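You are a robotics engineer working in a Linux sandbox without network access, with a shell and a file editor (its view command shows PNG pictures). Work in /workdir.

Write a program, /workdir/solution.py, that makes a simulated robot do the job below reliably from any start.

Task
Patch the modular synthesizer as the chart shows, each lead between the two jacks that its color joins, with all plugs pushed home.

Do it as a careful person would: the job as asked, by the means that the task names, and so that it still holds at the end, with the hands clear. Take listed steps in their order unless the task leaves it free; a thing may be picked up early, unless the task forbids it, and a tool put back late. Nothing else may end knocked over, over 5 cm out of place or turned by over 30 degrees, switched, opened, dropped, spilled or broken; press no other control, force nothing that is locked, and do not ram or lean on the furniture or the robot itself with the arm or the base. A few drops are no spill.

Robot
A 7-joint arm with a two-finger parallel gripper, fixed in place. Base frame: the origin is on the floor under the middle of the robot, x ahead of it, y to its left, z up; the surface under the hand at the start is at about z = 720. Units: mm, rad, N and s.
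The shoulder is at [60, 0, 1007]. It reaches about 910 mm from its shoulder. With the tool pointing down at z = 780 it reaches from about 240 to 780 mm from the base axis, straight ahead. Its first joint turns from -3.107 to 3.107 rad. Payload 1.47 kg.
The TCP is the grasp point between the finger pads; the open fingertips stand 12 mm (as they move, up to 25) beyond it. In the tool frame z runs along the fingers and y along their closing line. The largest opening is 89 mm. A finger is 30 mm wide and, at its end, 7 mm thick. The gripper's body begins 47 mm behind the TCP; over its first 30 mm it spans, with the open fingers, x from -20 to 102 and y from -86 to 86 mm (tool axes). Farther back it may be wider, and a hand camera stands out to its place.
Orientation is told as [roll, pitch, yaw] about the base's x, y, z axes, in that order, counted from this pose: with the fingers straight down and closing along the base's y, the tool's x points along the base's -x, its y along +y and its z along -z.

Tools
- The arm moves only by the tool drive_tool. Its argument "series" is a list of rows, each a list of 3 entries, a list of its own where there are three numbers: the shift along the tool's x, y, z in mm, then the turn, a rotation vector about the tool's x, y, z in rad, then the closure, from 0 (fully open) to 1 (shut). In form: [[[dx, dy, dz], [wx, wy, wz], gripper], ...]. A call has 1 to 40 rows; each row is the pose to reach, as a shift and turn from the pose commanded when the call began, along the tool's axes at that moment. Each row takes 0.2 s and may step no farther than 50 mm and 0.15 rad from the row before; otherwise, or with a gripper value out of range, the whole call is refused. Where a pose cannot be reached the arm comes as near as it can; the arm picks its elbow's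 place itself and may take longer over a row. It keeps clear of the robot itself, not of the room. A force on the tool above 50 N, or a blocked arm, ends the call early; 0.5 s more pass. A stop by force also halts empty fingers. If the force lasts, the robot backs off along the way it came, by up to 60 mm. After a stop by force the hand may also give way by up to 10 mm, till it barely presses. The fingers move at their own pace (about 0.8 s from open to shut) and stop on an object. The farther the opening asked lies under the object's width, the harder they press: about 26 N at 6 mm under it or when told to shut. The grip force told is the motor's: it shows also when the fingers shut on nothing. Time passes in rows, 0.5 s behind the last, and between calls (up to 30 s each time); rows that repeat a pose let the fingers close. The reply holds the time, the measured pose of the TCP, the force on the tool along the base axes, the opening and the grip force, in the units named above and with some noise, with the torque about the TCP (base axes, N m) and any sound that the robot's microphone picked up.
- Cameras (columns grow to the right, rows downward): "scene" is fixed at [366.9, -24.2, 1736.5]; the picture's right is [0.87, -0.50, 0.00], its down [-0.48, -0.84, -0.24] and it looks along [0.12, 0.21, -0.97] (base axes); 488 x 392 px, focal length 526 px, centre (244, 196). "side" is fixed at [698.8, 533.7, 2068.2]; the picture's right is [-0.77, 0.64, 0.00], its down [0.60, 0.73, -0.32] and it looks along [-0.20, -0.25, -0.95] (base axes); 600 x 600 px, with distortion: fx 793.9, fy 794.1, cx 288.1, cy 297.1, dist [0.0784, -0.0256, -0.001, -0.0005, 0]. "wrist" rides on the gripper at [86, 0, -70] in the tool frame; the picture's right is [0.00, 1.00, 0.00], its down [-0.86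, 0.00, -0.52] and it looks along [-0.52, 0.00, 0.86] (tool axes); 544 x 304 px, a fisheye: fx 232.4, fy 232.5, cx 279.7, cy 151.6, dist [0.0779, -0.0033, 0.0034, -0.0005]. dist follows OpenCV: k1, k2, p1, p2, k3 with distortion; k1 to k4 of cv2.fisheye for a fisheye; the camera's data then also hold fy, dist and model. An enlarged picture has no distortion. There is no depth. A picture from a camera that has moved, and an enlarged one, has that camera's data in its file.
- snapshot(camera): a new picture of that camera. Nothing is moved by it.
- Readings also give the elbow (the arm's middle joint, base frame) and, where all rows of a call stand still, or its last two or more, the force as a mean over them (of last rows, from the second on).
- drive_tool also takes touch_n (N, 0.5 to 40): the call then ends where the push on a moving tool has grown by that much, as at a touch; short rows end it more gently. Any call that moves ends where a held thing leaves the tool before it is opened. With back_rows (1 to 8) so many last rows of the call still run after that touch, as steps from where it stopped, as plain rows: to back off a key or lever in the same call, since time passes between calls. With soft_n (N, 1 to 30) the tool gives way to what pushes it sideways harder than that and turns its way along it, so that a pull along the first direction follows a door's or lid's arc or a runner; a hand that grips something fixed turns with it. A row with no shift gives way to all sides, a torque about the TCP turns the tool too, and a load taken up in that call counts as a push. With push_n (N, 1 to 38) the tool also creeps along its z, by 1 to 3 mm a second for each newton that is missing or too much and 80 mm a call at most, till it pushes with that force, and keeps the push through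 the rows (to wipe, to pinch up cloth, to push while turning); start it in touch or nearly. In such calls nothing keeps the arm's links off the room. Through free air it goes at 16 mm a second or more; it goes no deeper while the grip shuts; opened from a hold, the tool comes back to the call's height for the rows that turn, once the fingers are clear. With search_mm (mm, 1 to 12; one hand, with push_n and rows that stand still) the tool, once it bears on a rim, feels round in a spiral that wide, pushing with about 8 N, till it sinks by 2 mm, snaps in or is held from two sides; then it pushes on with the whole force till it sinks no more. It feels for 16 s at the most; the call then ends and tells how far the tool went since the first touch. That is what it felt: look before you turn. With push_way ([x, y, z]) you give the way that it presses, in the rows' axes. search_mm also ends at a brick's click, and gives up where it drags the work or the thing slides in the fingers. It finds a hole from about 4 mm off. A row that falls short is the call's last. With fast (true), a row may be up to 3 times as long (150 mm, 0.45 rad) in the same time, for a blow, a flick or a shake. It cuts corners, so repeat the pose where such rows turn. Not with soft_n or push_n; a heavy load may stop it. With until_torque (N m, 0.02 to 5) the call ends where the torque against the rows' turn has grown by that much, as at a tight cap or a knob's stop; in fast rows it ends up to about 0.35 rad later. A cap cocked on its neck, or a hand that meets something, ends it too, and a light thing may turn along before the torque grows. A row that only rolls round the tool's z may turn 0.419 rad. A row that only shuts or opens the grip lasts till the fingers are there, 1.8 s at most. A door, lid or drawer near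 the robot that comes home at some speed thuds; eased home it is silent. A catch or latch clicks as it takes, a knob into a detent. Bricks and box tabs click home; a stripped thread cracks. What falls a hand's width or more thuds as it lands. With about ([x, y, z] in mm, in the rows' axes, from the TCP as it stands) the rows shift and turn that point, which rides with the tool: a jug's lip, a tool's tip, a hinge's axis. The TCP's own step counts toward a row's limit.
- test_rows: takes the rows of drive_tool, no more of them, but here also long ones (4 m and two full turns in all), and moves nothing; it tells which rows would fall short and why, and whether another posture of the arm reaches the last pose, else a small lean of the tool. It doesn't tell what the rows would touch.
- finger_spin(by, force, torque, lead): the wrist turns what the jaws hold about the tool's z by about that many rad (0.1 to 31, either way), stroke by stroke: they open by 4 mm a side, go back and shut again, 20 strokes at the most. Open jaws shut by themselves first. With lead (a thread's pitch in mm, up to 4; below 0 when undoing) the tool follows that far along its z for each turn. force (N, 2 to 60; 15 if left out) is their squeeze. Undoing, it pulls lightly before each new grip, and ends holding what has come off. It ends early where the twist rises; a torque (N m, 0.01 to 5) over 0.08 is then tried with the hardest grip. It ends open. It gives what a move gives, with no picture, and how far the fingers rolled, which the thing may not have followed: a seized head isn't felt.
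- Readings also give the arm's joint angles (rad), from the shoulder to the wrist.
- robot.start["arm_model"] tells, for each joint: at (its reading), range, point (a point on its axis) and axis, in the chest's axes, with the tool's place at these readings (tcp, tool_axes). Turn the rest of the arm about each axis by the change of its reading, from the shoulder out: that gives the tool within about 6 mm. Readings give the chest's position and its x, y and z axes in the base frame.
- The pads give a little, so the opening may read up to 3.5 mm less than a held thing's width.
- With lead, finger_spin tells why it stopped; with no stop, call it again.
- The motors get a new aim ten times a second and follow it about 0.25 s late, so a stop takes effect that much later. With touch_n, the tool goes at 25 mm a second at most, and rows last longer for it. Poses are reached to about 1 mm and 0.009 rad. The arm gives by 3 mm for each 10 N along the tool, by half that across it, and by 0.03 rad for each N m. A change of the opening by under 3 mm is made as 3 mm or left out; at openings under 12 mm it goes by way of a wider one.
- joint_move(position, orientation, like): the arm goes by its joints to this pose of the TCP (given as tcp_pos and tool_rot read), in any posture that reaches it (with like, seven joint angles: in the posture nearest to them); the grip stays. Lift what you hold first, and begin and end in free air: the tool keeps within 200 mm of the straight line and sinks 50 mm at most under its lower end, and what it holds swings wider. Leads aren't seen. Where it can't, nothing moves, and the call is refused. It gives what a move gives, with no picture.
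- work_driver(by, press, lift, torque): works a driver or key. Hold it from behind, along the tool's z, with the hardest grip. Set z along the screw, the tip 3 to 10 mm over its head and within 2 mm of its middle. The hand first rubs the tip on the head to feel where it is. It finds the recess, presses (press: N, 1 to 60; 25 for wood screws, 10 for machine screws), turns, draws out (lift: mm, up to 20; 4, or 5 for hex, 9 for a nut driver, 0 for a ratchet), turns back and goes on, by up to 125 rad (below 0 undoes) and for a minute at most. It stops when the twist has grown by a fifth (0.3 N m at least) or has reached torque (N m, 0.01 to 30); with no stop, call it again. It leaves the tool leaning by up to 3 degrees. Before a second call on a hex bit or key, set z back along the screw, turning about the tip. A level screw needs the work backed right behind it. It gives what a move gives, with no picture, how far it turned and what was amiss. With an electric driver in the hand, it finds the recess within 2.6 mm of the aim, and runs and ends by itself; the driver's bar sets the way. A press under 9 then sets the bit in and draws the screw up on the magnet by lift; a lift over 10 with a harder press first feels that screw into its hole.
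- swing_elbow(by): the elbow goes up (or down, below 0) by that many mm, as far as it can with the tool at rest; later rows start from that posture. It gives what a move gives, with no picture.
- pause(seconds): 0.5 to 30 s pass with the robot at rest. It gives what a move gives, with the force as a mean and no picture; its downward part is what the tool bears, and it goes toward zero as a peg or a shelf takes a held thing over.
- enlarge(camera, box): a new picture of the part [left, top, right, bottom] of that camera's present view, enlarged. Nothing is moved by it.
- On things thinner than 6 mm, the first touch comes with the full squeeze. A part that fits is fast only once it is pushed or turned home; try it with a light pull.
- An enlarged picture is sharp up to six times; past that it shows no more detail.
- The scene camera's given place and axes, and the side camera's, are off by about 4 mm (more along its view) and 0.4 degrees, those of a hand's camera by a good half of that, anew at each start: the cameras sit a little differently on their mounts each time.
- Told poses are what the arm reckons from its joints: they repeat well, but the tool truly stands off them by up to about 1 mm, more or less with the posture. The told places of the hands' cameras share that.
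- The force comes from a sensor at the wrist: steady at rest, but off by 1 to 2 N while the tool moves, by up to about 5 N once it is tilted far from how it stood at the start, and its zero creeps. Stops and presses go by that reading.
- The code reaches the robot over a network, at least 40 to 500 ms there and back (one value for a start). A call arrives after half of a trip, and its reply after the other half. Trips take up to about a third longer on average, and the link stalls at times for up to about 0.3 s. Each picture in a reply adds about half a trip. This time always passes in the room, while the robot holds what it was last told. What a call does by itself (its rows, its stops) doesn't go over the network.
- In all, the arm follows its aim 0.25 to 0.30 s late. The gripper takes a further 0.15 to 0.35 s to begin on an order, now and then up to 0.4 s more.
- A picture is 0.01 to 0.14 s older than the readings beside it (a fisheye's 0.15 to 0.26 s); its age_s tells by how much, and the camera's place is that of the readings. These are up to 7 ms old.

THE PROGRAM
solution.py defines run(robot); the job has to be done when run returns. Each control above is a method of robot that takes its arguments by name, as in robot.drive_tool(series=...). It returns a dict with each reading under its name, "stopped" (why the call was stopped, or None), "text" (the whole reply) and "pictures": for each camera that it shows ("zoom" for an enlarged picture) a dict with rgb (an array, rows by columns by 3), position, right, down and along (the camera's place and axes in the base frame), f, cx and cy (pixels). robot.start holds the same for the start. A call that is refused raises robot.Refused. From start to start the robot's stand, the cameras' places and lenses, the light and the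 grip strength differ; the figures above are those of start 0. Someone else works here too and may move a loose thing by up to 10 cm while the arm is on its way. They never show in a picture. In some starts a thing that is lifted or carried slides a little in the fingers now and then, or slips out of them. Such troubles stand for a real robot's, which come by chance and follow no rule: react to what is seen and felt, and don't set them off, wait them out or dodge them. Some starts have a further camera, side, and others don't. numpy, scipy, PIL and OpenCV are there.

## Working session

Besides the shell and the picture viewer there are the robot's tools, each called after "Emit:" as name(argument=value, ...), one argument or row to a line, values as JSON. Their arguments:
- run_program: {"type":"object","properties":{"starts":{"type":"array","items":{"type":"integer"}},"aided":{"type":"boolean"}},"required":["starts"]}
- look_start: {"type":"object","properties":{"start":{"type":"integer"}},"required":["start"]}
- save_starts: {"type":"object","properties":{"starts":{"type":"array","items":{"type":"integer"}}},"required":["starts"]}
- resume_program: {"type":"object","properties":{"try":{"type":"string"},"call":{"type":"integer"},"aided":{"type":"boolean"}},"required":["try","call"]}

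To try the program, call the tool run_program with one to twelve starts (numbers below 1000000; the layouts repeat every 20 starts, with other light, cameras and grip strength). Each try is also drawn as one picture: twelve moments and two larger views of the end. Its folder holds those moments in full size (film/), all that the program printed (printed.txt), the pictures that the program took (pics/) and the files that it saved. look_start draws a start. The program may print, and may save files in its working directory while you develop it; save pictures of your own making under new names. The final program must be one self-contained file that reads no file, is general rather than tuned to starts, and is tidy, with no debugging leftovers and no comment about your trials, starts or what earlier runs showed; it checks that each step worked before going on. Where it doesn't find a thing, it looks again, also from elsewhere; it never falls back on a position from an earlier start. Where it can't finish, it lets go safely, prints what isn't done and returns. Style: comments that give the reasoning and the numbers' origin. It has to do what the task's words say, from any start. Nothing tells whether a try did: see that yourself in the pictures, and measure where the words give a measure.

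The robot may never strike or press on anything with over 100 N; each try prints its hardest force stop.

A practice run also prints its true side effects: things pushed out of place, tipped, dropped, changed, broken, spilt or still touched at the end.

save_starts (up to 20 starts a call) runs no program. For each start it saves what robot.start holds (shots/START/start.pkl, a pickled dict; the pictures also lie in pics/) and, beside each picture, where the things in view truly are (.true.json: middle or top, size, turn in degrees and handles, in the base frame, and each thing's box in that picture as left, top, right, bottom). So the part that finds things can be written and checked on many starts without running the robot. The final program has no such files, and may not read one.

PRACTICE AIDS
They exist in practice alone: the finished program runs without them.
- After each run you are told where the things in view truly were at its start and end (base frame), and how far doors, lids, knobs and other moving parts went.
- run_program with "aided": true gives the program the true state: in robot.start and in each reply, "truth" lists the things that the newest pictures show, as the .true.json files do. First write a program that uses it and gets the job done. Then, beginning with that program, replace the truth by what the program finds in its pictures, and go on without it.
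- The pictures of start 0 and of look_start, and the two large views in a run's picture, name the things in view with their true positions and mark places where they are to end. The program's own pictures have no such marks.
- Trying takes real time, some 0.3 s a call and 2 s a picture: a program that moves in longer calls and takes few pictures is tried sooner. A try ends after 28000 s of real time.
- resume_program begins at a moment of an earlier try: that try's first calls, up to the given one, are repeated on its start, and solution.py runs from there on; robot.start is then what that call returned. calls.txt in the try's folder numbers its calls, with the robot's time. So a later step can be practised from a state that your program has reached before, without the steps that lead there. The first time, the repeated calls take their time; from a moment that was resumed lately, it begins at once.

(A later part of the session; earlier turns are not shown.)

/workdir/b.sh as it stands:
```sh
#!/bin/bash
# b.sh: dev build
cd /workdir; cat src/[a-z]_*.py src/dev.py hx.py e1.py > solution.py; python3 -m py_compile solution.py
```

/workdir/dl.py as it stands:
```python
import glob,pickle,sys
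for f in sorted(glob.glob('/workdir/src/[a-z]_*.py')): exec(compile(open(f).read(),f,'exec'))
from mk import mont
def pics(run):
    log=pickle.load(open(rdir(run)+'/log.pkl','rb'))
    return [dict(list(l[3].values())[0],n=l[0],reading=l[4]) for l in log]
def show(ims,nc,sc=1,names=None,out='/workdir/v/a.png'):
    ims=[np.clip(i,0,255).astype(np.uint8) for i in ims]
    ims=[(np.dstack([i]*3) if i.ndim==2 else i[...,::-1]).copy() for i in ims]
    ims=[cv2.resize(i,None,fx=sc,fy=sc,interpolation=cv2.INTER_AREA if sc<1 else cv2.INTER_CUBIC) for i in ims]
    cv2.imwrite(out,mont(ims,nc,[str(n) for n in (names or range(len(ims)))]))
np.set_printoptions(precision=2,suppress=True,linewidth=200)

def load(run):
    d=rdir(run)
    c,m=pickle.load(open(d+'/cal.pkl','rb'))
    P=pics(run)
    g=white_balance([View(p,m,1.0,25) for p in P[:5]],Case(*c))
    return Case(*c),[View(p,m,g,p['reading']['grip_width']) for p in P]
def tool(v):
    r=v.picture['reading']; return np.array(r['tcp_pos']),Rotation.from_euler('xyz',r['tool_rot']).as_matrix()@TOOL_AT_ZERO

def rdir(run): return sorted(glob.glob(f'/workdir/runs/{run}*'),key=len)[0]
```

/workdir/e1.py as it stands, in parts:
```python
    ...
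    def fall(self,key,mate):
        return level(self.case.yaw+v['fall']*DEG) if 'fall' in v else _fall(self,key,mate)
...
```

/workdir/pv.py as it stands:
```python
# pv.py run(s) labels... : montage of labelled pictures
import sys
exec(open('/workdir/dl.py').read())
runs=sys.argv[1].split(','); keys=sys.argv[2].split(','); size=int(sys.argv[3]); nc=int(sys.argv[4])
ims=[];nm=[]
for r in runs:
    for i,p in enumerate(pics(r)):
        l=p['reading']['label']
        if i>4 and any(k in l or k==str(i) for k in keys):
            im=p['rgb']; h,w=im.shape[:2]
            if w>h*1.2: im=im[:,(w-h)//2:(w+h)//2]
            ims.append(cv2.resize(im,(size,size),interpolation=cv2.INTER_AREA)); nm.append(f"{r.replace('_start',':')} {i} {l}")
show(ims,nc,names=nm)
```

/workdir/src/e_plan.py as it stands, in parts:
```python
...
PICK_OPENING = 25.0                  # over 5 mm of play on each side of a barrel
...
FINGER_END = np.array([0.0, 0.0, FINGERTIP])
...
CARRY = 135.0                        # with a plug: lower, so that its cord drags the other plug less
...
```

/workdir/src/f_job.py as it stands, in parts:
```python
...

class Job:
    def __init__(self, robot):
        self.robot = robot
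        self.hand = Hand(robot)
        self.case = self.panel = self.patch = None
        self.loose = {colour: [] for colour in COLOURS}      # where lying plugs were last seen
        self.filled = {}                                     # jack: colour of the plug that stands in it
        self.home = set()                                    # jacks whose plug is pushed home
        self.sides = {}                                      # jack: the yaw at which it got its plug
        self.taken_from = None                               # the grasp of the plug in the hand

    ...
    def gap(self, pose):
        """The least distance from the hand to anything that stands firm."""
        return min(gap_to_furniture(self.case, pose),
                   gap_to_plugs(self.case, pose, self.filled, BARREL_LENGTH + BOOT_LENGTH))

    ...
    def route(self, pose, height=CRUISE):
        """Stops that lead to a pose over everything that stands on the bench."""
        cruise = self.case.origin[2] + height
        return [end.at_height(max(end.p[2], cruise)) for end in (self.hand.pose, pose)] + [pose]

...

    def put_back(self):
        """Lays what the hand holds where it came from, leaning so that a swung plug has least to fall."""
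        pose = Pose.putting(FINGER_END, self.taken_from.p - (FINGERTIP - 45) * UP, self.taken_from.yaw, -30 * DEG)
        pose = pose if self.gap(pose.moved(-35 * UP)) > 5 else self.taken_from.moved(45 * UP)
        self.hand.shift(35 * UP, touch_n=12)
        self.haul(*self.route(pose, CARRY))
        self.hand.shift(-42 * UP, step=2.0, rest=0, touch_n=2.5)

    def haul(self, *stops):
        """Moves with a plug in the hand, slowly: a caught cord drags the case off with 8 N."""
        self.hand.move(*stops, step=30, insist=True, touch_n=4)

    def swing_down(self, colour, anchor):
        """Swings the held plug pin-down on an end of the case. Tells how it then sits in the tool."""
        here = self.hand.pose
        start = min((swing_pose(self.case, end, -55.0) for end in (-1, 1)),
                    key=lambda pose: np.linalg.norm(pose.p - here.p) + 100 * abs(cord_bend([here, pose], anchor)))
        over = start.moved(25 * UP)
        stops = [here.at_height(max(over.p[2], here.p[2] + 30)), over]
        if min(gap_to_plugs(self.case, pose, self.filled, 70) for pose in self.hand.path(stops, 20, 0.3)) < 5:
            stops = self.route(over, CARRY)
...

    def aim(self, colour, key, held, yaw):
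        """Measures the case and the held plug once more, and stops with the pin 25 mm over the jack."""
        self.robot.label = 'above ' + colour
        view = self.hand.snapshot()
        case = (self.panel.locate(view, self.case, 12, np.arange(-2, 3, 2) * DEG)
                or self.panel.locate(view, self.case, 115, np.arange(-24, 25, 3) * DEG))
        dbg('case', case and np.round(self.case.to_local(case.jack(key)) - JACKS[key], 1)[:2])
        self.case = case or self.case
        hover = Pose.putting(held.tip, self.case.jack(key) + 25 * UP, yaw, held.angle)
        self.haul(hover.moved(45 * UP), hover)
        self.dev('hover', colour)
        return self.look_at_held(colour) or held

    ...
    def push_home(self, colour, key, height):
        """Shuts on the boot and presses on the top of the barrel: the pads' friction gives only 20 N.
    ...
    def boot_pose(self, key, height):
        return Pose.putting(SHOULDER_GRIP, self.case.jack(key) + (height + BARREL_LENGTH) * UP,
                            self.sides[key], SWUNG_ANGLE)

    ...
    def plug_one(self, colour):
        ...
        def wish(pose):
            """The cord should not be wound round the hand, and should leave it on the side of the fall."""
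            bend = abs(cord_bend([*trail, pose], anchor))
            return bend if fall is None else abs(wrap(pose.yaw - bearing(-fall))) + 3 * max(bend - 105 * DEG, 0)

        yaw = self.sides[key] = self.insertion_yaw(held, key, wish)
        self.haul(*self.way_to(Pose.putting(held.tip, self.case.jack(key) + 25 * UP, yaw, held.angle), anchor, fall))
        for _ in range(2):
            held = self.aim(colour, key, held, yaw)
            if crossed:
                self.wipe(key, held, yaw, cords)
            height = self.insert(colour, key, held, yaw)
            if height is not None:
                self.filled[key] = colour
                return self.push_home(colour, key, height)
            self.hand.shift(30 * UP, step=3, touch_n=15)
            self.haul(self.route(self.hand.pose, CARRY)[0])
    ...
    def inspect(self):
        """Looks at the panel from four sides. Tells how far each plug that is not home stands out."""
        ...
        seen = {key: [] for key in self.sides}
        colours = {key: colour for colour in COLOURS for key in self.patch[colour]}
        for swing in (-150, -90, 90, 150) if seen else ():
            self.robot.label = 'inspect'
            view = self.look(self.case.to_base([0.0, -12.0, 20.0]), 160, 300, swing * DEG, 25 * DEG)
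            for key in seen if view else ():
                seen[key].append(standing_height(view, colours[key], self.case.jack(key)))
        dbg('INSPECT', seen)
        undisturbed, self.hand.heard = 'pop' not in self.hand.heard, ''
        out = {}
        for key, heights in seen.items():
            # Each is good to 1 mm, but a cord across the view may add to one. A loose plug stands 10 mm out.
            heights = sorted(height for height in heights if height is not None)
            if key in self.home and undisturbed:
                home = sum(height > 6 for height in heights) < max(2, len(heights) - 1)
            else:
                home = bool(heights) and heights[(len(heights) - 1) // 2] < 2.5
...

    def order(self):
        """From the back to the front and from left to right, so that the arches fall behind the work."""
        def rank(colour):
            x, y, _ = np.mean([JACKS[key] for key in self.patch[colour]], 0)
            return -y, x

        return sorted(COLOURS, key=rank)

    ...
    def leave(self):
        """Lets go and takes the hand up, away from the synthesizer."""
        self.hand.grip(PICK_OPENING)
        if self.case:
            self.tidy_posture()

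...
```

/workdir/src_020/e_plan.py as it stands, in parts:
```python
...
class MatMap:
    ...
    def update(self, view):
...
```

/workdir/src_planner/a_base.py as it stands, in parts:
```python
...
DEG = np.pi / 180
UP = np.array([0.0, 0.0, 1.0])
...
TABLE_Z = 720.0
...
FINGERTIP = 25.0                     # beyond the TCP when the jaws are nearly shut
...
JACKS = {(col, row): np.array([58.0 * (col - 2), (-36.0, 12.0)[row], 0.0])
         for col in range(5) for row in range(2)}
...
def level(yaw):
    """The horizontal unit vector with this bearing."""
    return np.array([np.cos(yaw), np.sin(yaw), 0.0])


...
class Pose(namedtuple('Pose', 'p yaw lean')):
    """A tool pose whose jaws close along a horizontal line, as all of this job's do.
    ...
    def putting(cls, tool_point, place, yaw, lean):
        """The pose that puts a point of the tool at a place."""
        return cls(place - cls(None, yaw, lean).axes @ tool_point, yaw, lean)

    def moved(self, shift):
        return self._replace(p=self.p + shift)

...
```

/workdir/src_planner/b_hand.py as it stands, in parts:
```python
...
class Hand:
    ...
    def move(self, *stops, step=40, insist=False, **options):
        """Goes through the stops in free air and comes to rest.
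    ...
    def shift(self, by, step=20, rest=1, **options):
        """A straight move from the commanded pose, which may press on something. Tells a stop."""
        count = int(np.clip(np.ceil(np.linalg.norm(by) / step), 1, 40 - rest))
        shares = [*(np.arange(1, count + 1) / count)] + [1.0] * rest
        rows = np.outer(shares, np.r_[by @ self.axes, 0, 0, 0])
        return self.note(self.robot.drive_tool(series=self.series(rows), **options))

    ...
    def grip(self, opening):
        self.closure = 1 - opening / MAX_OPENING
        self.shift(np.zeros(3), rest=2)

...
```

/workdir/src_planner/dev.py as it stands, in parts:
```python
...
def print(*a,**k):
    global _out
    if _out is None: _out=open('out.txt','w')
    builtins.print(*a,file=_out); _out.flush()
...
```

View /workdir/v/a.png

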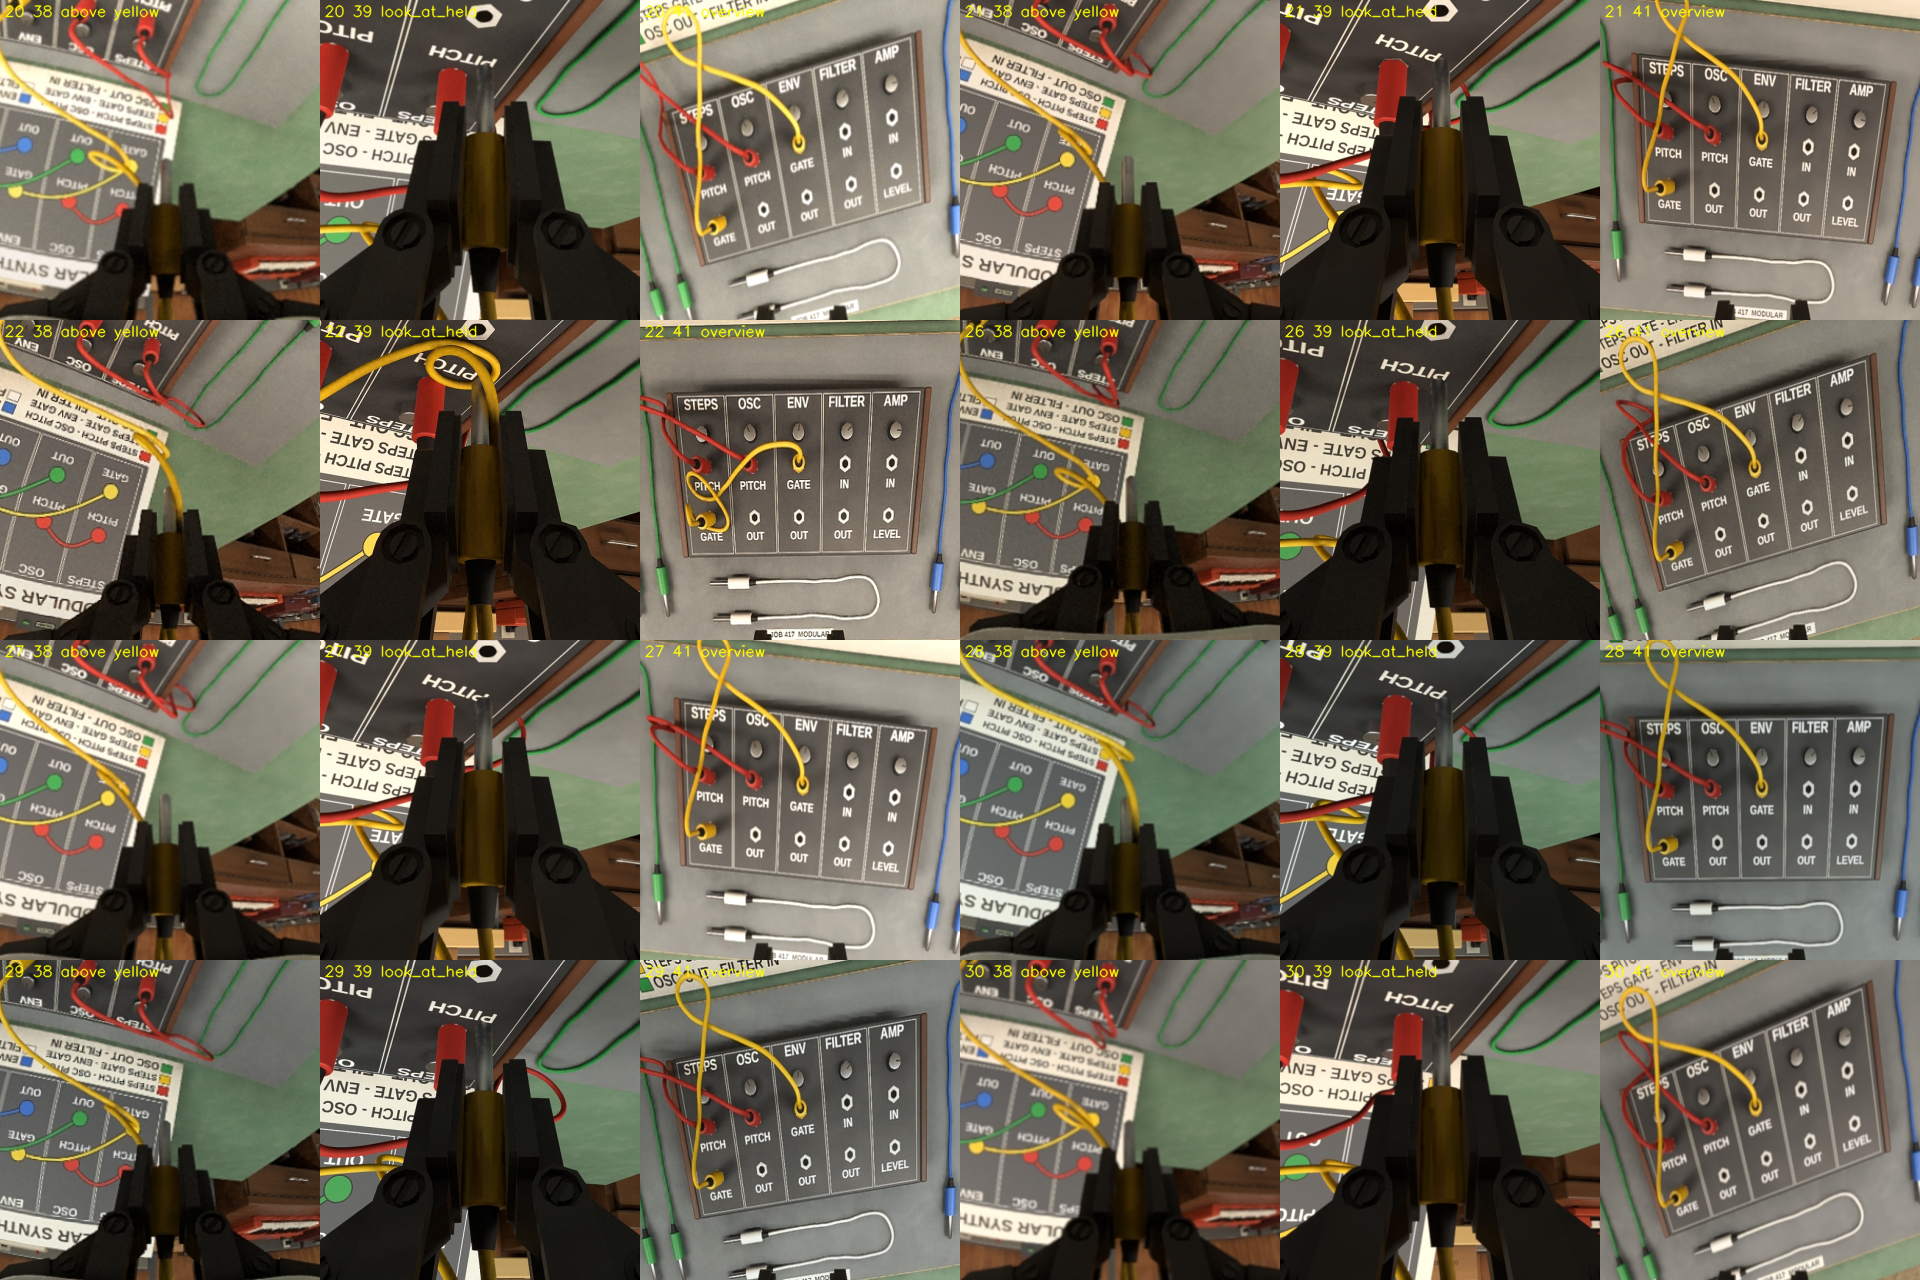

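```bash
cd /workdir && python3 - <<'E'
p='src/f_job.py'; s=open(p).read()
s=s.replace('''    def aim(self, colour, key, held, yaw):''','''    def aim(self, colour, key, held, yaw, fall):''')
s=s.replace('''        self.haul(hover.moved(45 * UP), hover)
''','''        # The slack of a second plug is set down well behind the jack, and then trails after the hand.
        behind = [] if fall is None else [hover.moved(BEHIND * fall + OVER * UP), hover.moved(15 * fall + OVER * UP)]
        self.haul(*behind, hover.moved(45 * UP), hover)
''')
s=s.replace("held = self.aim(colour, key, held, yaw)","held = self.aim(colour, key, held, yaw, fall)")
s=s.replace("class Job:","BEHIND, OVER = 100, 65\n\n\nclass Job:")
open(p,'w').write(s)
p='e1.py'; s=open(p).read()
s=s.replace("    order=[","    globals().update(v.get('g',{}))\n    order=[")
open(p,'w').write(s)
E
cat > queue.txt <<'E'
dict(run='028_start27',colour='green')
dict(run='028_start22',colour='yellow')
dict(run='028_start22',colour='green')
E
./b.sh
```

```text
(no output)
```

Emit:
resume_program(
  try="028_start27",
  call=229,
)

```text
start 27: the program ran to its end; ended at 783 s after 104 calls; force stops 0; side effects: none; picture: runs/041_start27/film.png
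truly, at the start (base frame, mm): red patch lead middle [197.0, 663.0, 732.0]; red patch plug middle [84.0, 582.0, 737.0], turned -45.0 degrees; red patch plug middle [116.0, 550.0, 737.0], turned -45.0 degrees; yellow patch lead middle [664.0, 197.0, 732.0]; yellow patch plug middle [551.0, 116.0, 737.0], turned -45.0 degrees; yellow patch plug middle [582.0, 84.0, 737.0], turned -45.0 degrees; green patch lead middle [264.0, 596.0, 732.0]; green patch plug middle [151.0, 515.0, 737.0], turned -45.0 degrees; green patch plug middle [183.0, 483.0, 737.0], turned -45.0 degrees; blue patch lead middle [596.0, 264.0, 732.0]; blue patch plug middle [483.0, 183.0, 737.0], turned -45.0 degrees; blue patch plug middle [515.0, 151.0, 737.0], turned -45.0 degrees; white patch lead middle [344.0, 298.0, 732.0]; white patch plug middle [232.0, 379.0, 737.0], turned -145.0 degrees; white patch plug middle [263.0, 410.0, 737.0], turned 62.0 degrees; modular synthesizer case middle [417.0, 417.0, 759.0], turned -45.0 degrees
truly, at the end (base frame, mm): red patch lead middle [346.0, 546.0, 798.0]; red patch plug middle [344.0, 508.0, 786.0], turned -109.0 degrees; red patch plug middle [385.0, 467.0, 786.0], turned -55.0 degrees; yellow patch lead middle [395.0, 510.0, 812.0]; yellow patch plug middle [426.0, 426.0, 786.0], turned -14.0 degrees; yellow patch plug middle [310.0, 474.0, 786.0], turned 30.0 degrees; green patch lead middle [413.0, 486.0, 826.0]; green patch plug middle [351.0, 433.0, 786.0], turned -29.0 degrees; green patch plug middle [467.0, 385.0, 786.0], turned -57.0 degrees; blue patch lead middle [596.0, 264.0, 732.0]; blue patch plug middle [483.0, 183.0, 737.0], turned -45.0 degrees; blue patch plug middle [515.0, 151.0, 737.0], turned -45.0 degrees;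 white patch lead middle [344.0, 298.0, 732.0]; white patch plug middle [232.0, 379.0, 737.0], turned 67.0 degrees; white patch plug middle [263.0, 410.0, 737.0], turned 47.0 degrees; modular synthesizer case middle [418.0, 417.0, 759.0], turned -45.0 degrees
```

Emit:
resume_program(
  try="028_start22",
  call=132,
)

```text
start 22: the program ran to its end; ended at 490 s after 107 calls; force stops 0; side effects: none; picture: runs/042_start22/film.png
truly, at the start (base frame, mm): red patch lead middle [303.0, 699.0, 732.0]; red patch plug middle [190.0, 618.0, 737.0], turned -45.0 degrees; red patch plug middle [222.0, 586.0, 737.0], turned -45.0 degrees; yellow patch lead middle [770.0, 232.0, 732.0]; yellow patch plug middle [657.0, 151.0, 737.0], turned -45.0 degrees; yellow patch plug middle [688.0, 119.0, 737.0], turned -45.0 degrees; green patch lead middle [370.0, 632.0, 732.0]; green patch plug middle [257.0, 551.0, 737.0], turned -45.0 degrees; green patch plug middle [289.0, 519.0, 737.0], turned -45.0 degrees; blue patch lead middle [702.0, 299.0, 732.0]; blue patch plug middle [589.0, 218.0, 737.0], turned -45.0 degrees; blue patch plug middle [621.0, 186.0, 737.0], turned -45.0 degrees; white patch lead middle [451.0, 333.0, 732.0]; white patch plug middle [338.0, 414.0, 737.0], turned -145.0 degrees; white patch plug middle [370.0, 446.0, 737.0], turned 62.0 degrees; modular synthesizer case middle [523.0, 452.0, 759.0], turned -45.0 degrees
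truly, at the end (base frame, mm): red patch lead middle [452.0, 591.0, 806.0]; red patch plug middle [450.0, 543.0, 786.0], turned -120.0 degrees; red patch plug middle [491.0, 502.0, 786.0], turned -65.0 degrees; yellow patch lead middle [496.0, 553.0, 842.0]; yellow patch plug middle [532.0, 461.0, 786.0], turned -29.0 degrees; yellow patch plug middle [416.0, 509.0, 786.0], turned 31.0 degrees; green patch lead middle [370.0, 632.0, 732.0]; green patch plug middle [257.0, 550.0, 737.0], turned -45.0 degrees; green patch plug middle [289.0, 519.0, 737.0], turned -43.0 degrees; blue patch lead middle [702.0, 299.0, 732.0]; blue patch plug middle [589.0, 218.0, 737.0], turned -45.0 degrees; blue patch plug middle [621.0, 186.0, 737.0], turned -45.0 degrees; white patch lead middle [451.0, 333.0, 732.0]; white patch plug middle [338.0, 414.0, 737.0], turned -142.0 degrees; white patch plug middle [370.0, 446.0, 737.0], turned 50.0 degrees; modular synthesizer case middle [523.0, 453.0, 759.0], turned -45.0 degrees
```

Emit:
resume_program(
  try="028_start22",
  call=229,
)

```text
start 22: the program ran to its end; ended at 690 s after 107 calls; force stops 0; side effects: none; picture: runs/043_start22/film.png
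truly, at the start (base frame, mm): red patch lead middle [303.0, 699.0, 732.0]; red patch plug middle [190.0, 618.0, 737.0], turned -45.0 degrees; red patch plug middle [222.0, 586.0, 737.0], turned -45.0 degrees; yellow patch lead middle [770.0, 232.0, 732.0]; yellow patch plug middle [657.0, 151.0, 737.0], turned -45.0 degrees; yellow patch plug middle [688.0, 119.0, 737.0], turned -45.0 degrees; green patch lead middle [370.0, 632.0, 732.0]; green patch plug middle [257.0, 551.0, 737.0], turned -45.0 degrees; green patch plug middle [289.0, 519.0, 737.0], turned -45.0 degrees; blue patch lead middle [702.0, 299.0, 732.0]; blue patch plug middle [589.0, 218.0, 737.0], turned -45.0 degrees; blue patch plug middle [621.0, 186.0, 737.0], turned -45.0 degrees; white patch lead middle [451.0, 333.0, 732.0]; white patch plug middle [338.0, 414.0, 737.0], turned -145.0 degrees; white patch plug middle [370.0, 446.0, 737.0], turned 62.0 degrees; modular synthesizer case middle [523.0, 452.0, 759.0], turned -45.0 degrees
truly, at the end (base frame, mm): red patch lead middle [484.0, 584.0, 796.0]; red patch plug middle [450.0, 543.0, 786.0], turned -121.0 degrees; red patch plug middle [491.0, 502.0, 786.0], turned -65.0 degrees; yellow patch lead middle [453.0, 509.0, 811.0]; yellow patch plug middle [532.0, 461.0, 786.0], turned -32.0 degrees; yellow patch plug middle [416.0, 509.0, 786.0], turned 31.0 degrees; green patch lead middle [513.0, 504.0, 831.0]; green patch plug middle [457.0, 468.0, 786.0], turned -48.0 degrees; green patch plug middle [573.0, 420.0, 786.0], turned -55.0 degrees; blue patch lead middle [702.0, 299.0, 732.0]; blue patch plug middle [589.0, 218.0, 737.0], turned -45.0 degrees; blue patch plug middle [621.0, 186.0, 737.0], turned -45.0 degrees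; white patch lead middle [451.0, 333.0, 732.0]; white patch plug middle [338.0, 414.0, 737.0], turned -163.0 degrees; white patch plug middle [370.0, 446.0, 737.0], turned 49.0 degrees; modular synthesizer case middle [524.0, 453.0, 759.0], turned -45.0 degrees
```

```bash
cd /workdir && for r in 041_start27 042_start22 043_start22; do grep -hE "VARIANT|^yaw|^push|^Trying|WIPE|RELEAN|HOOKED" runs/$r/out.txt | tr '\n' '|'; echo; done; python3 pv.py 041_start27,042_start22,043_start22 '18,19,21,end' 400 4
```

```text
VARIANT dict(run='028_start27',colour='green')|yaw 250|push 8 12.0 |push 22 5.2 |push 30 -0.6 snap|yaw 260|push 8 10.4 |push 22 -0.4 snap|
VARIANT dict(run='028_start22',colour='yellow')|yaw -70|push 8 12.2 |push 22 -0.1 snap|yaw -60|push 8 10.5 |push 22 -1.0 snap|
VARIANT dict(run='028_start22',colour='green')|yaw 250|push 8 10.0 |push 22 -1.1 snap|yaw 260|push 8 9.3 |push 22 -0.9 snap|
```

View /workdir/v/a.png

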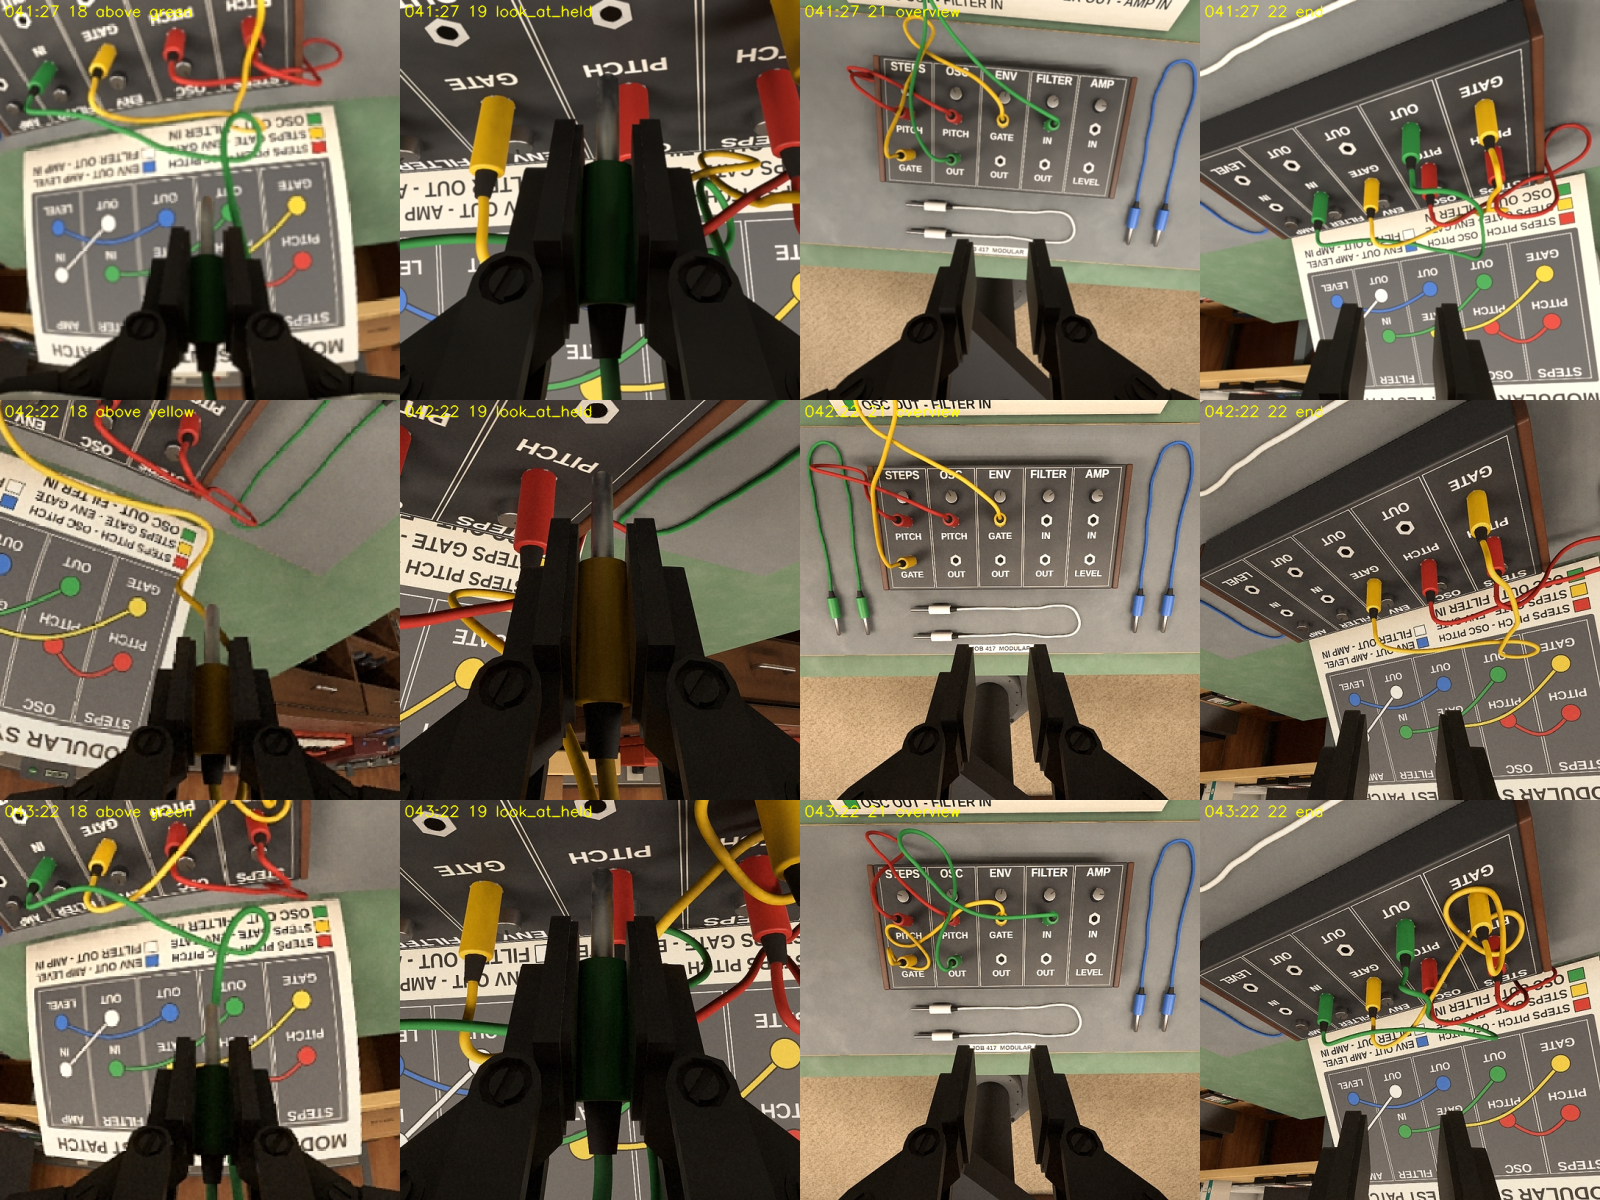

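```bash
cd /workdir && cat > t12.py <<'E'
import re,glob,numpy as np,sys
for f in sorted(glob.glob(f'runs/{sys.argv[1]}_start*/out.txt')):
    L=[l for l in open(f) if l.startswith('INSPECT')]
    if not L: continue
    d=eval(L[-1][8:]); d={k:[h for h in v if h is not None] for k,v in d.items()}
    b=np.median(sum(d.values(),[]))
    print(f.split('/')[1][4:],f'b={b:.1f}',' '.join(f"{k[0]}{k[1]}:"+','.join(f'{h-b:g}' for h in sorted(v)) for k,v in d.items()))
E
python3 t12.py 028; python3 t12.py 027; grep -h -E "^push" runs/028_start*/out.txt | grep snap | awk '{print $2}' | sort | uniq -c; grep -h -E "^push .* snap" runs/028_start*/out.txt | awk '{print $2, $3}' | sort -k1,1n -k2,2g | awk '{a[$1]=a[$1]" "$2} END{for(k in a) print k":"a[k]}'
```

```text
start20 b=0.5 11:-1,0,0.5 01:0,0 21:-1,-0.5,0,0.5 00:-1.5,0,0.5,1 31:-1,-1 10:-1,0,0,0 41: 30:-1,-1,0.5,0.5 20:-0.5,0,0,0.5 40:-1.5,-0.5
start21 b=0.5 11:-0.5,-0.5,0 01:0 21:-1,0,0,0 00:-1,-0.5,1 31:-1,0,0 10:-1.5,-0.5,0,1 41:1,1 30:0.5 20:-1,-0.5,0.5,0.5 40:-1,-0.5
start22 b=-1.2 11:-1.75,-0.75,1.25 01:-0.25 21:-0.75,-0.25 00:-0.75,-0.25,-0.25 31:-1.75 10:3.25,3.25,3.25,4.25 41: 30: 20:1.25,2.25,3.25,3.75 40:-1.25,0.25
start23 b=0.0 11:-0.5,0,0,0.5 01:-0.5,-0.5 21:0,0,0.5 00:-0.5,0 31: 20:-0.5,-0.5,0,0.5 40:-0.5,-0.5,0.5
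start24 b=0.0 11:-0.5,0,0 01:-0.5,-0.5,0 21:0,0,0,0.5 00: 31:0,0 10:0,0,0,1 41:0 30:0,0,0.5,0.5 20:0,0,0,0.5 40:-1,0,1
start26 b=0.0 11:0,0,0.5 01:0,0.5 21:-0.5,0,0.5,2 00:0,0.5,0.5,1 31:-0.5,0.5 10:0,0,0,0.5 41:0.5,0.5 30:0,0.5,0.5 20:0,0,0,0.5 40:-0.5
start27 b=-0.2 11:0.25,0.75 01:-0.25,-0.25 21:-0.25,-0.25 00:-0.25,0.25,0.75 31:-0.25,-0.25,-0.25 10:-0.75,-0.25,0.25,0.75 41:-0.25,-0.25 30:0.25,0.25,0.25,0.75 20:-0.25,0.25,0.25,0.25 40:-0.25,1.25
start28 b=0.0 11:-0.5,0.5,0.5 01:-0.5,-0.5 21:0,0 00:0,0.5 31:-0.5,0,0.5 10:-0.5,0,0,1 41:0,0.5 30:-0.5,0.5,0.5 20:-0.5,0.5,0.5,0.5 40:-0.5,-0.5,0
start29 b=0.0 11:0,0,0 01:-0.5,-0.5 21:-0.5,0 00:-0.5,0 31:0,0,0 10:-0.5,-0.5,-0.5,1 41:0 30:0,0,0,0.5 20:-0.5,0,0.5,0.5 40:-0.5,0
start30 b=0.5 11:-0.5,-0.5,3.5 01:-0.5,-0.5 21:-0.5,-0.5,0,0 00:-0.5,0,0,0 31:-0.5,0 10:-0.5,-0.5,0,0 41:1 30:0,0,0,0.5 20:-0.5,0,0,0 40:-0.5,-0.5
start31 b=0.0 11:0,0,0.5 01:-0.5 21:-0.5,0 00:0,0.5,0.5 31:-0.5,0.5 10:-0.5,0,0,0.5 20:-0.5,0,0,0 40:-0.5,0,0.5 41: 30:
start0 b=2.8 11:0.25,0.75,1.25 01:-0.25,0.25 21:0.25,1.25 00:0.25,1.75 31:-0.75,-0.25,-0.25 10:-0.75,-0.25,0.25 41:-2.25,-1.75 30:-1.75,-1.75,-1.25 20:0.25,0.25,0.75 40:-3.25,-0.75,3.75
start10 b=3.5 11:-0.5,0 01:0,0,1 21:1,1.5 00:-0.5,1.5 31:-1.5,0 10:-2,0.5,1.5 41: 30:-2.5,-1.5,-1 20:-1,1,1 40:-1.5
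start11 b=2.0 11:1.5 01:2,4.5 21:-5,2.5 00:4.5 31:0 10:-1,0,1 41:-1.5,-1.5 30:-1,-1,-1 20:0,1,1.5 40:-0.5,0,0.5
start14 b=3.0 11:0,0.5 01:0,1,8.5 21:0.5 00:0.5 31:-1 10:-0.5,0,1.5 41:-2.5 30:-2.5,-1,-1 20:0,0.5,2 40:0,0,0.5
start15 b=3.2 11:-0.25,0.25 01:0.25,0.75 21:-7.25,0.25 00:1.75,3.25 31:-0.25,-0.25 10:-1.75,0.25,0.25 41:-1.75,-1.75,22.25 30:-1.75,-1.75,-1.75 20:0.25,0.25,1.75 40:-1.75,-0.75
start3 b=3.0 11:1,4 01:-1,0 21:-5.5,1,5.5 00:1,3,4.5 31:-0.5,2 10:-0.5,-0.5,4 41:-2.5,-1 30:-2.5,-1,2 20:-0.5,0,12 40:-0.5,0.5
start4 b=2.5 11:0.5,1 01:-0.5,0.5,1 21:2.5 00:2.5 31:-7,0,0 10:0,0,1 41:-2 30:-1.5,-1,-1 20:0,0.5,1.5 40:-1,-1,-0.5
start5 b=2.0 11:1.5,1.5 01:0.5,1 21:-6.5,1,2 00:0.5,2.5,4 31:1 10:-0.5,-0.5,0 41:-1 30:-1.5,-1,-0.5 20:0,0,1 40:-0.5,0,0
start6 b=2.0 11:1.5,1.5 01:1,1 21:2,2 00:2.5,3.5 31:-2.5,-1,-0.5 10:-0.5,0.5,0.5 41:-1 30:-2,-1.5,-0.5 20:-0.5,0,1.5 40:-1.5,0
start7 b=1.5 11:2.5 01:1,8 21:-2.5,0.5 00:4 31:-1,0.5 10:-0.5,0.5,1.5 41:-2.5,-1 30:-2.5,0,0 20:-0.5,0.5,2 40:-1,0,0
start8 b=2.5 11:2,2 01:-0.5,1.5 21:-5 00:0.5 31:0,0.5 10:-1,-0.5,1 41:-1,-0.5 30:-2,0 20:-0.5,0.5,2 40:-1,0,0.5
start9 b=3.2 11:0.75,1.75,3.75 01:-0.75,-0.25,0.25 21:-6.25,1.25,3.25 00:1.25,2.25,4.25 31:-0.25,0.75 10:-0.75,-0.25,6.75 41:-3.25,-2.25 30:-1.25,-0.75,-0.75 20:-0.25,-0.25,10.25 40:-0.75,0.25,0.25
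     76 22
     25 30
      2 38
22: -2.5 -2.0 -2.0 -2.0 -1.9 -1.9 -1.7 -1.5 -1.2 -1.2 -1.1 -1.1 -1.0 -0.9 -0.9 -0.8 -0.8 -0.7 -0.7 -0.7 -0.7 -0.6 -0.6 -0.6 -0.5 -0.3 -0.2 -0.2 -0.2 -0.2 -0.1 -0.1 -0.0 0.1 0.1 0.1 0.2 0.2 0.3 0.3 0.3 0.4 0.4 0.4 0.4 0.5 0.6 0.6 0.6 0.6 0.6 0.6 0.7 0.7 0.8 0.8 0.8 0.8 0.8 0.9 0.9 1.0 1.0 1.0 1.1 1.1 1.1 1.1 1.2 1.3 1.3 1.4 1.4 1.5 1.5 3.0
30: -3.0 -2.5 -2.0 -1.9 -1.8 -1.6 -1.5 -1.4 -1.3 -1.1 -1.0 -1.0 -0.9 -0.5 -0.3 -0.2 -0.2 -0.1 0.0 0.1 0.3 0.7 0.8 1.2 1.3
38: -2.2 -0.2
```

```bash
cd /workdir && grep -h -E "^Trying" runs/02[4-8]_start*/out.txt | sed -E 's/(red|yellow|green|blue|white)/C/; s/\([0-9], [0-9]\)//' | cut -c1-90 | sort | uniq -c | sort -rn; ls -d runs/02[0-8]_start* | wc -l; python3 - <<'E'
import glob,re,numpy as np
for f in sorted(glob.glob('/workdir/runs/02[5-8]_start*/out.txt')):
    prev=None; out=[]
    for l in open(f):
        if l.startswith('====='): prev=None; tag=l[6:].strip()
        m=re.match(r'seen \((.*),(.*)\) (.*)',l)
        if m:
            v=np.array(list(map(float,m.groups())))
            if prev is not None and (np.hypot(*(v-prev)[:2])>2.5 or abs(v[2]-prev[2])>5): out.append(f'{tag} {prev}->{v}')
            prev=v
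        m=re.match(r'case moved \[(.*)\] (.*)',l)
        if m and np.hypot(*map(float,m.group(1).split()))>8: out.append(l.strip())
    if out: print(f.split('/')[3],out)
E
```

```text
     13 Trying again: the C plug did not snap into jack .
     12 Trying again: row 1 steps farther than a row can; nothing moved.
     11 Trying again: the C plug is no longer where it lay.
     10 Trying again: no loose C plug is in sight.
      9 Trying again: the C plug lies too near the case.
      3 Trying again: a move was stopped (stopped in row 4: the force on the tool changed by as mu
      2 Trying again: a move was stopped (stopped in row 3: the force on the tool changed by as mu
      2 Trying again: a move was stopped (stopped in row 22: the force on the tool changed by as m
      1 Trying again: a move was stopped (stopped in row 2: the force on the tool changed by as mu
      1 Trying again: a move was stopped (stopped in row 21: the force on the tool changed by as m
      1 Trying again: a move was stopped (stopped in row 19: the force on the tool changed by as m
      1 Trying again: a move was stopped (stopped in row 18: the force on the tool changed by as m
49
025_start5 ['case moved [-128.2  -76.9] -20.1', 'case moved [-57.2   1.3] 0.0']
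027_start11 ['white (4, 1) [ 0.1 13.3 24.7]->[-0.3 13.  31.4]', 'white (3, 0) [ 0.5 13.3 26.2]->[-0.1 13.6 33.9]']
027_start4 ['yellow (0, 0) [ 0.4 13.5 25.4]->[ 1.2 15.6 32.6]']
027_start7 ['white (3, 0) [ 0.7 15.7 35.2]->[ 1.3 14.  26.5]']
028_start24 ['red (0, 1) [ 0.5 13.5 21.1]->[-0.1 14.9 28.9]']
```

```bash
cd /workdir && python3 - <<'E'
p='src/f_job.py'; s=open(p).read()
s=s.replace("BEHIND, OVER = 100, 65\n\n\n","")
s=s.replace('''        # The slack of a second plug is set down well behind the jack, and then trails after the hand.
        behind = [] if fall is None else [hover.moved(BEHIND * fall + OVER * UP), hover.moved(15 * fall + OVER * UP)]
''','''        # Straight down, a second plug's slack would curl up under its pin. So the slack is set down
        # well behind the jack and trails from there, with the pin 90 mm up, over the other arches.
        behind = [] if fall is None else [hover.moved(distance * fall + 65 * UP) for distance in (100, 15)]
''')
a=s.index("    def put_back("); b=s.index("    def haul(")
s=s[:a]+'''    def put_back(self):
        """Sets down what the hand holds where it came from, leaning so that a swung plug has least to fall."""
        pose = Pose.putting(FINGER_END, self.taken_from.p - (FINGERTIP - 45) * UP, self.taken_from.yaw, -30 * DEG)
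        pose = pose if self.gap(pose.moved(-35 * UP)) > 5 else self.taken_from.moved(45 * UP)
        try:
            self.hand.shift(35 * UP, touch_n=12)
            self.haul(*self.route(pose, CARRY))
        except Trouble as trouble:
            print(f'The plug is set down where it is: {trouble}.')
        while self.hand.p[2] > TABLE_Z + FINGERTIP:
            height = self.hand.p[2]
            if self.hand.shift(-60 * UP, step=2.0, rest=0, touch_n=2.5) or self.hand.p[2] > height - 30:
                break

    def let_go(self):
        if self.hand.closure == 1 and self.hand.width > 2:
            self.put_back()
        self.hand.grip(PICK_OPENING)

'''+s[b:]
a=s.index("        undisturbed, self.hand.heard"); b=s.index("    def order(")
s=s[:a]+'''        seen = {key: sorted(height for height in heights if height is not None) for key, heights in seen.items()}
        # The pictures' sharpness shifts all heights alike, so the plugs that snapped are the measure.
        snapped = [height for key in self.home for height in seen[key]]
        zero = np.clip(np.median(snapped), -2, 2) if len(snapped) > 4 else 0.0
        trusted = set() if 'pop' in self.hand.heard else self.home
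        self.hand.heard, self.filled, self.home, out = '', {}, set(), {}
        for key, heights in seen.items():
            # Each height is good to 1 mm, but a cord across the view may add to one.
            height = heights[(len(heights) - 1) // 2] - zero if heights else np.inf
            if height < 2 or (key in trusted and len(heights) < 2):
                self.home.add(key)
            elif heights:
                out[key] = height
            else:
                continue
            self.filled[key] = colours[key]
        return out

    def set_right(self):
        """After a mishap and at the end: frees the hand, and pushes home what stands out, three times at most."""
        self.let_go()
        for key, height in self.inspect().items():
            self.repushed[key] += 1
            if self.repushed[key] <= 3:
                near = self.boot_pose(key, height)
                near = near.moved(25 * level(near.yaw) + 25 * UP)
                self.hand.move(*self.route(near.moved(50 * UP)))
                self.hand.move(near, touch_n=4)
                self.push_home(self.filled[key], key, height)

'''+s[b:]
s=s.replace('''        self.taken_from = None  ''','''        self.repushed = dict.fromkeys(JACKS, 0)
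        self.taken_from = None  ''')
s=s.replace('''        """Lets go and takes the hand up, away from the synthesizer."""
        self.hand.grip(PICK_OPENING)
''','''        """Lets go and takes the hand up, away from the synthesizer."""
        self.let_go()
''')
open(p,'w').write(s)
E
cat > queue.txt <<'E'
dict(run='028_start20',colour='white')
dict(run='028_start28',colour='white')
E
./b.sh
```

```text
(no output)
```

Emit:
resume_program(
  try="028_start20",
  call=322,
)

```text
start 20: the program ran to its end; ended at 915 s after 110 calls; force stops 0; side effects: none; picture: runs/044_start20/film.png
truly, at the start (base frame, mm): red patch lead middle [268.0, 522.0, 732.0]; red patch plug middle [155.0, 441.0, 737.0], turned -45.0 degrees; red patch plug middle [186.0, 409.0, 737.0], turned -45.0 degrees; yellow patch lead middle [734.0, 55.0, 732.0]; yellow patch plug middle [621.0, -26.0, 737.0], turned -45.0 degrees; yellow patch plug middle [653.0, -58.0, 737.0], turned -45.0 degrees; green patch lead middle [335.0, 455.0, 732.0]; green patch plug middle [222.0, 374.0, 737.0], turned -45.0 degrees; green patch plug middle [254.0, 342.0, 737.0], turned -45.0 degrees; blue patch lead middle [667.0, 122.0, 732.0]; blue patch plug middle [554.0, 41.0, 737.0], turned -45.0 degrees; blue patch plug middle [586.0, 10.0, 737.0], turned -45.0 degrees; white patch lead middle [415.0, 156.0, 732.0]; white patch plug middle [302.0, 237.0, 737.0], turned -145.0 degrees; white patch plug middle [334.0, 269.0, 737.0], turned 62.0 degrees; modular synthesizer case middle [488.0, 276.0, 759.0], turned -45.0 degrees
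truly, at the end (base frame, mm): red patch lead middle [440.0, 415.0, 799.0]; red patch plug middle [415.0, 367.0, 786.0], turned -120.0 degrees; red patch plug middle [456.0, 326.0, 786.0], turned -75.0 degrees; yellow patch lead middle [469.0, 370.0, 819.0]; yellow patch plug middle [497.0, 285.0, 786.0], turned -49.0 degrees; yellow patch plug middle [381.0, 333.0, 786.0], turned 21.0 degrees; green patch lead middle [486.0, 349.0, 827.0]; green patch plug middle [422.0, 292.0, 786.0], turned -40.0 degrees; green patch plug middle [538.0, 243.0, 786.0], turned -84.0 degrees; blue patch lead middle [667.0, 122.0, 732.0]; blue patch plug middle [554.0, 41.0, 737.0], turned -45.0 degrees; blue patch plug middle [586.0, 10.0, 737.0], turned -45.0 degrees; white patch lead middle [501.0, 274.0, 843.0]; white patch plug middle [578.0, 202.0, 786.0], turned -176.0 degrees; white patch plug middle [504.0, 210.0, 786.0], turned 146.0 degrees; modular synthesizer case middle [488.0, 276.0, 759.0], turned -45.0 degrees
```

Emit:
resume_program(
  try="028_start28",
  call=328,
)

```text
start 28: the program ran to its end; ended at 917 s after 114 calls; force stops 0; side effects: none; picture: runs/045_start28/film.png
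truly, at the start (base frame, mm): red patch lead middle [303.0, 699.0, 732.0]; red patch plug middle [190.0, 618.0, 737.0], turned -45.0 degrees; red patch plug middle [222.0, 586.0, 737.0], turned -45.0 degrees; yellow patch lead middle [770.0, 232.0, 732.0]; yellow patch plug middle [657.0, 151.0, 737.0], turned -45.0 degrees; yellow patch plug middle [688.0, 119.0, 737.0], turned -45.0 degrees; green patch lead middle [370.0, 632.0, 732.0]; green patch plug middle [257.0, 551.0, 737.0], turned -45.0 degrees; green patch plug middle [289.0, 519.0, 737.0], turned -45.0 degrees; blue patch lead middle [702.0, 299.0, 732.0]; blue patch plug middle [589.0, 218.0, 737.0], turned -45.0 degrees; blue patch plug middle [621.0, 186.0, 737.0], turned -45.0 degrees; white patch lead middle [451.0, 333.0, 732.0]; white patch plug middle [338.0, 414.0, 737.0], turned -145.0 degrees; white patch plug middle [370.0, 446.0, 737.0], turned 62.0 degrees
truly, at the end (base frame, mm): red patch lead middle [484.0, 584.0, 794.0]; red patch plug middle [450.0, 543.0, 786.0], turned -122.0 degrees; red patch plug middle [491.0, 502.0, 786.0], turned -59.0 degrees; yellow patch lead middle [502.0, 548.0, 816.0]; yellow patch plug middle [532.0, 461.0, 786.0], turned -13.0 degrees; yellow patch plug middle [416.0, 509.0, 786.0], turned 30.0 degrees; green patch lead middle [521.0, 526.0, 824.0]; green patch plug middle [457.0, 468.0, 786.0], turned -48.0 degrees; green patch plug middle [573.0, 420.0, 786.0], turned -72.0 degrees; blue patch lead middle [702.0, 299.0, 732.0]; blue patch plug middle [589.0, 218.0, 737.0], turned -45.0 degrees; blue patch plug middle [621.0, 186.0, 737.0], turned -45.0 degrees; white patch lead middle [530.0, 447.0, 845.0]; white patch plug middle [614.0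, 379.0, 786.0], turned -177.0 degrees; white patch plug middle [539.0, 386.0, 786.0], turned 126.0 degrees; modular synthesizer case middle [524.0, 453.0, 759.0], turned -45.0 degrees
```

```bash
cd /workdir && for r in 044_start20 045_start28; do grep -hE "VARIANT|^=====|^yaw|^push|^Trying|WIPE|RELEAN|HOOKED|Error" runs/$r/out.txt | tr '\n' '|'; echo; done; python3 pv.py 044_start20,045_start28 '10,18,19,21,end' 380 5
```

```text
VARIANT dict(run='028_start20',colour='white')|===== white (3, 0)|yaw 20|push 8 11.1 |push 22 -1.0 snap|===== white (4, 1)|yaw -70|push 8 12.4 |push 22 1.0 snap|
VARIANT dict(run='028_start28',colour='white')|===== white (3, 0)|yaw 0|push 8 12.1 |push 22 0.8 snap|===== white (4, 1)|yaw -70|push 8 13.7 |push 22 1.5 snap|
```

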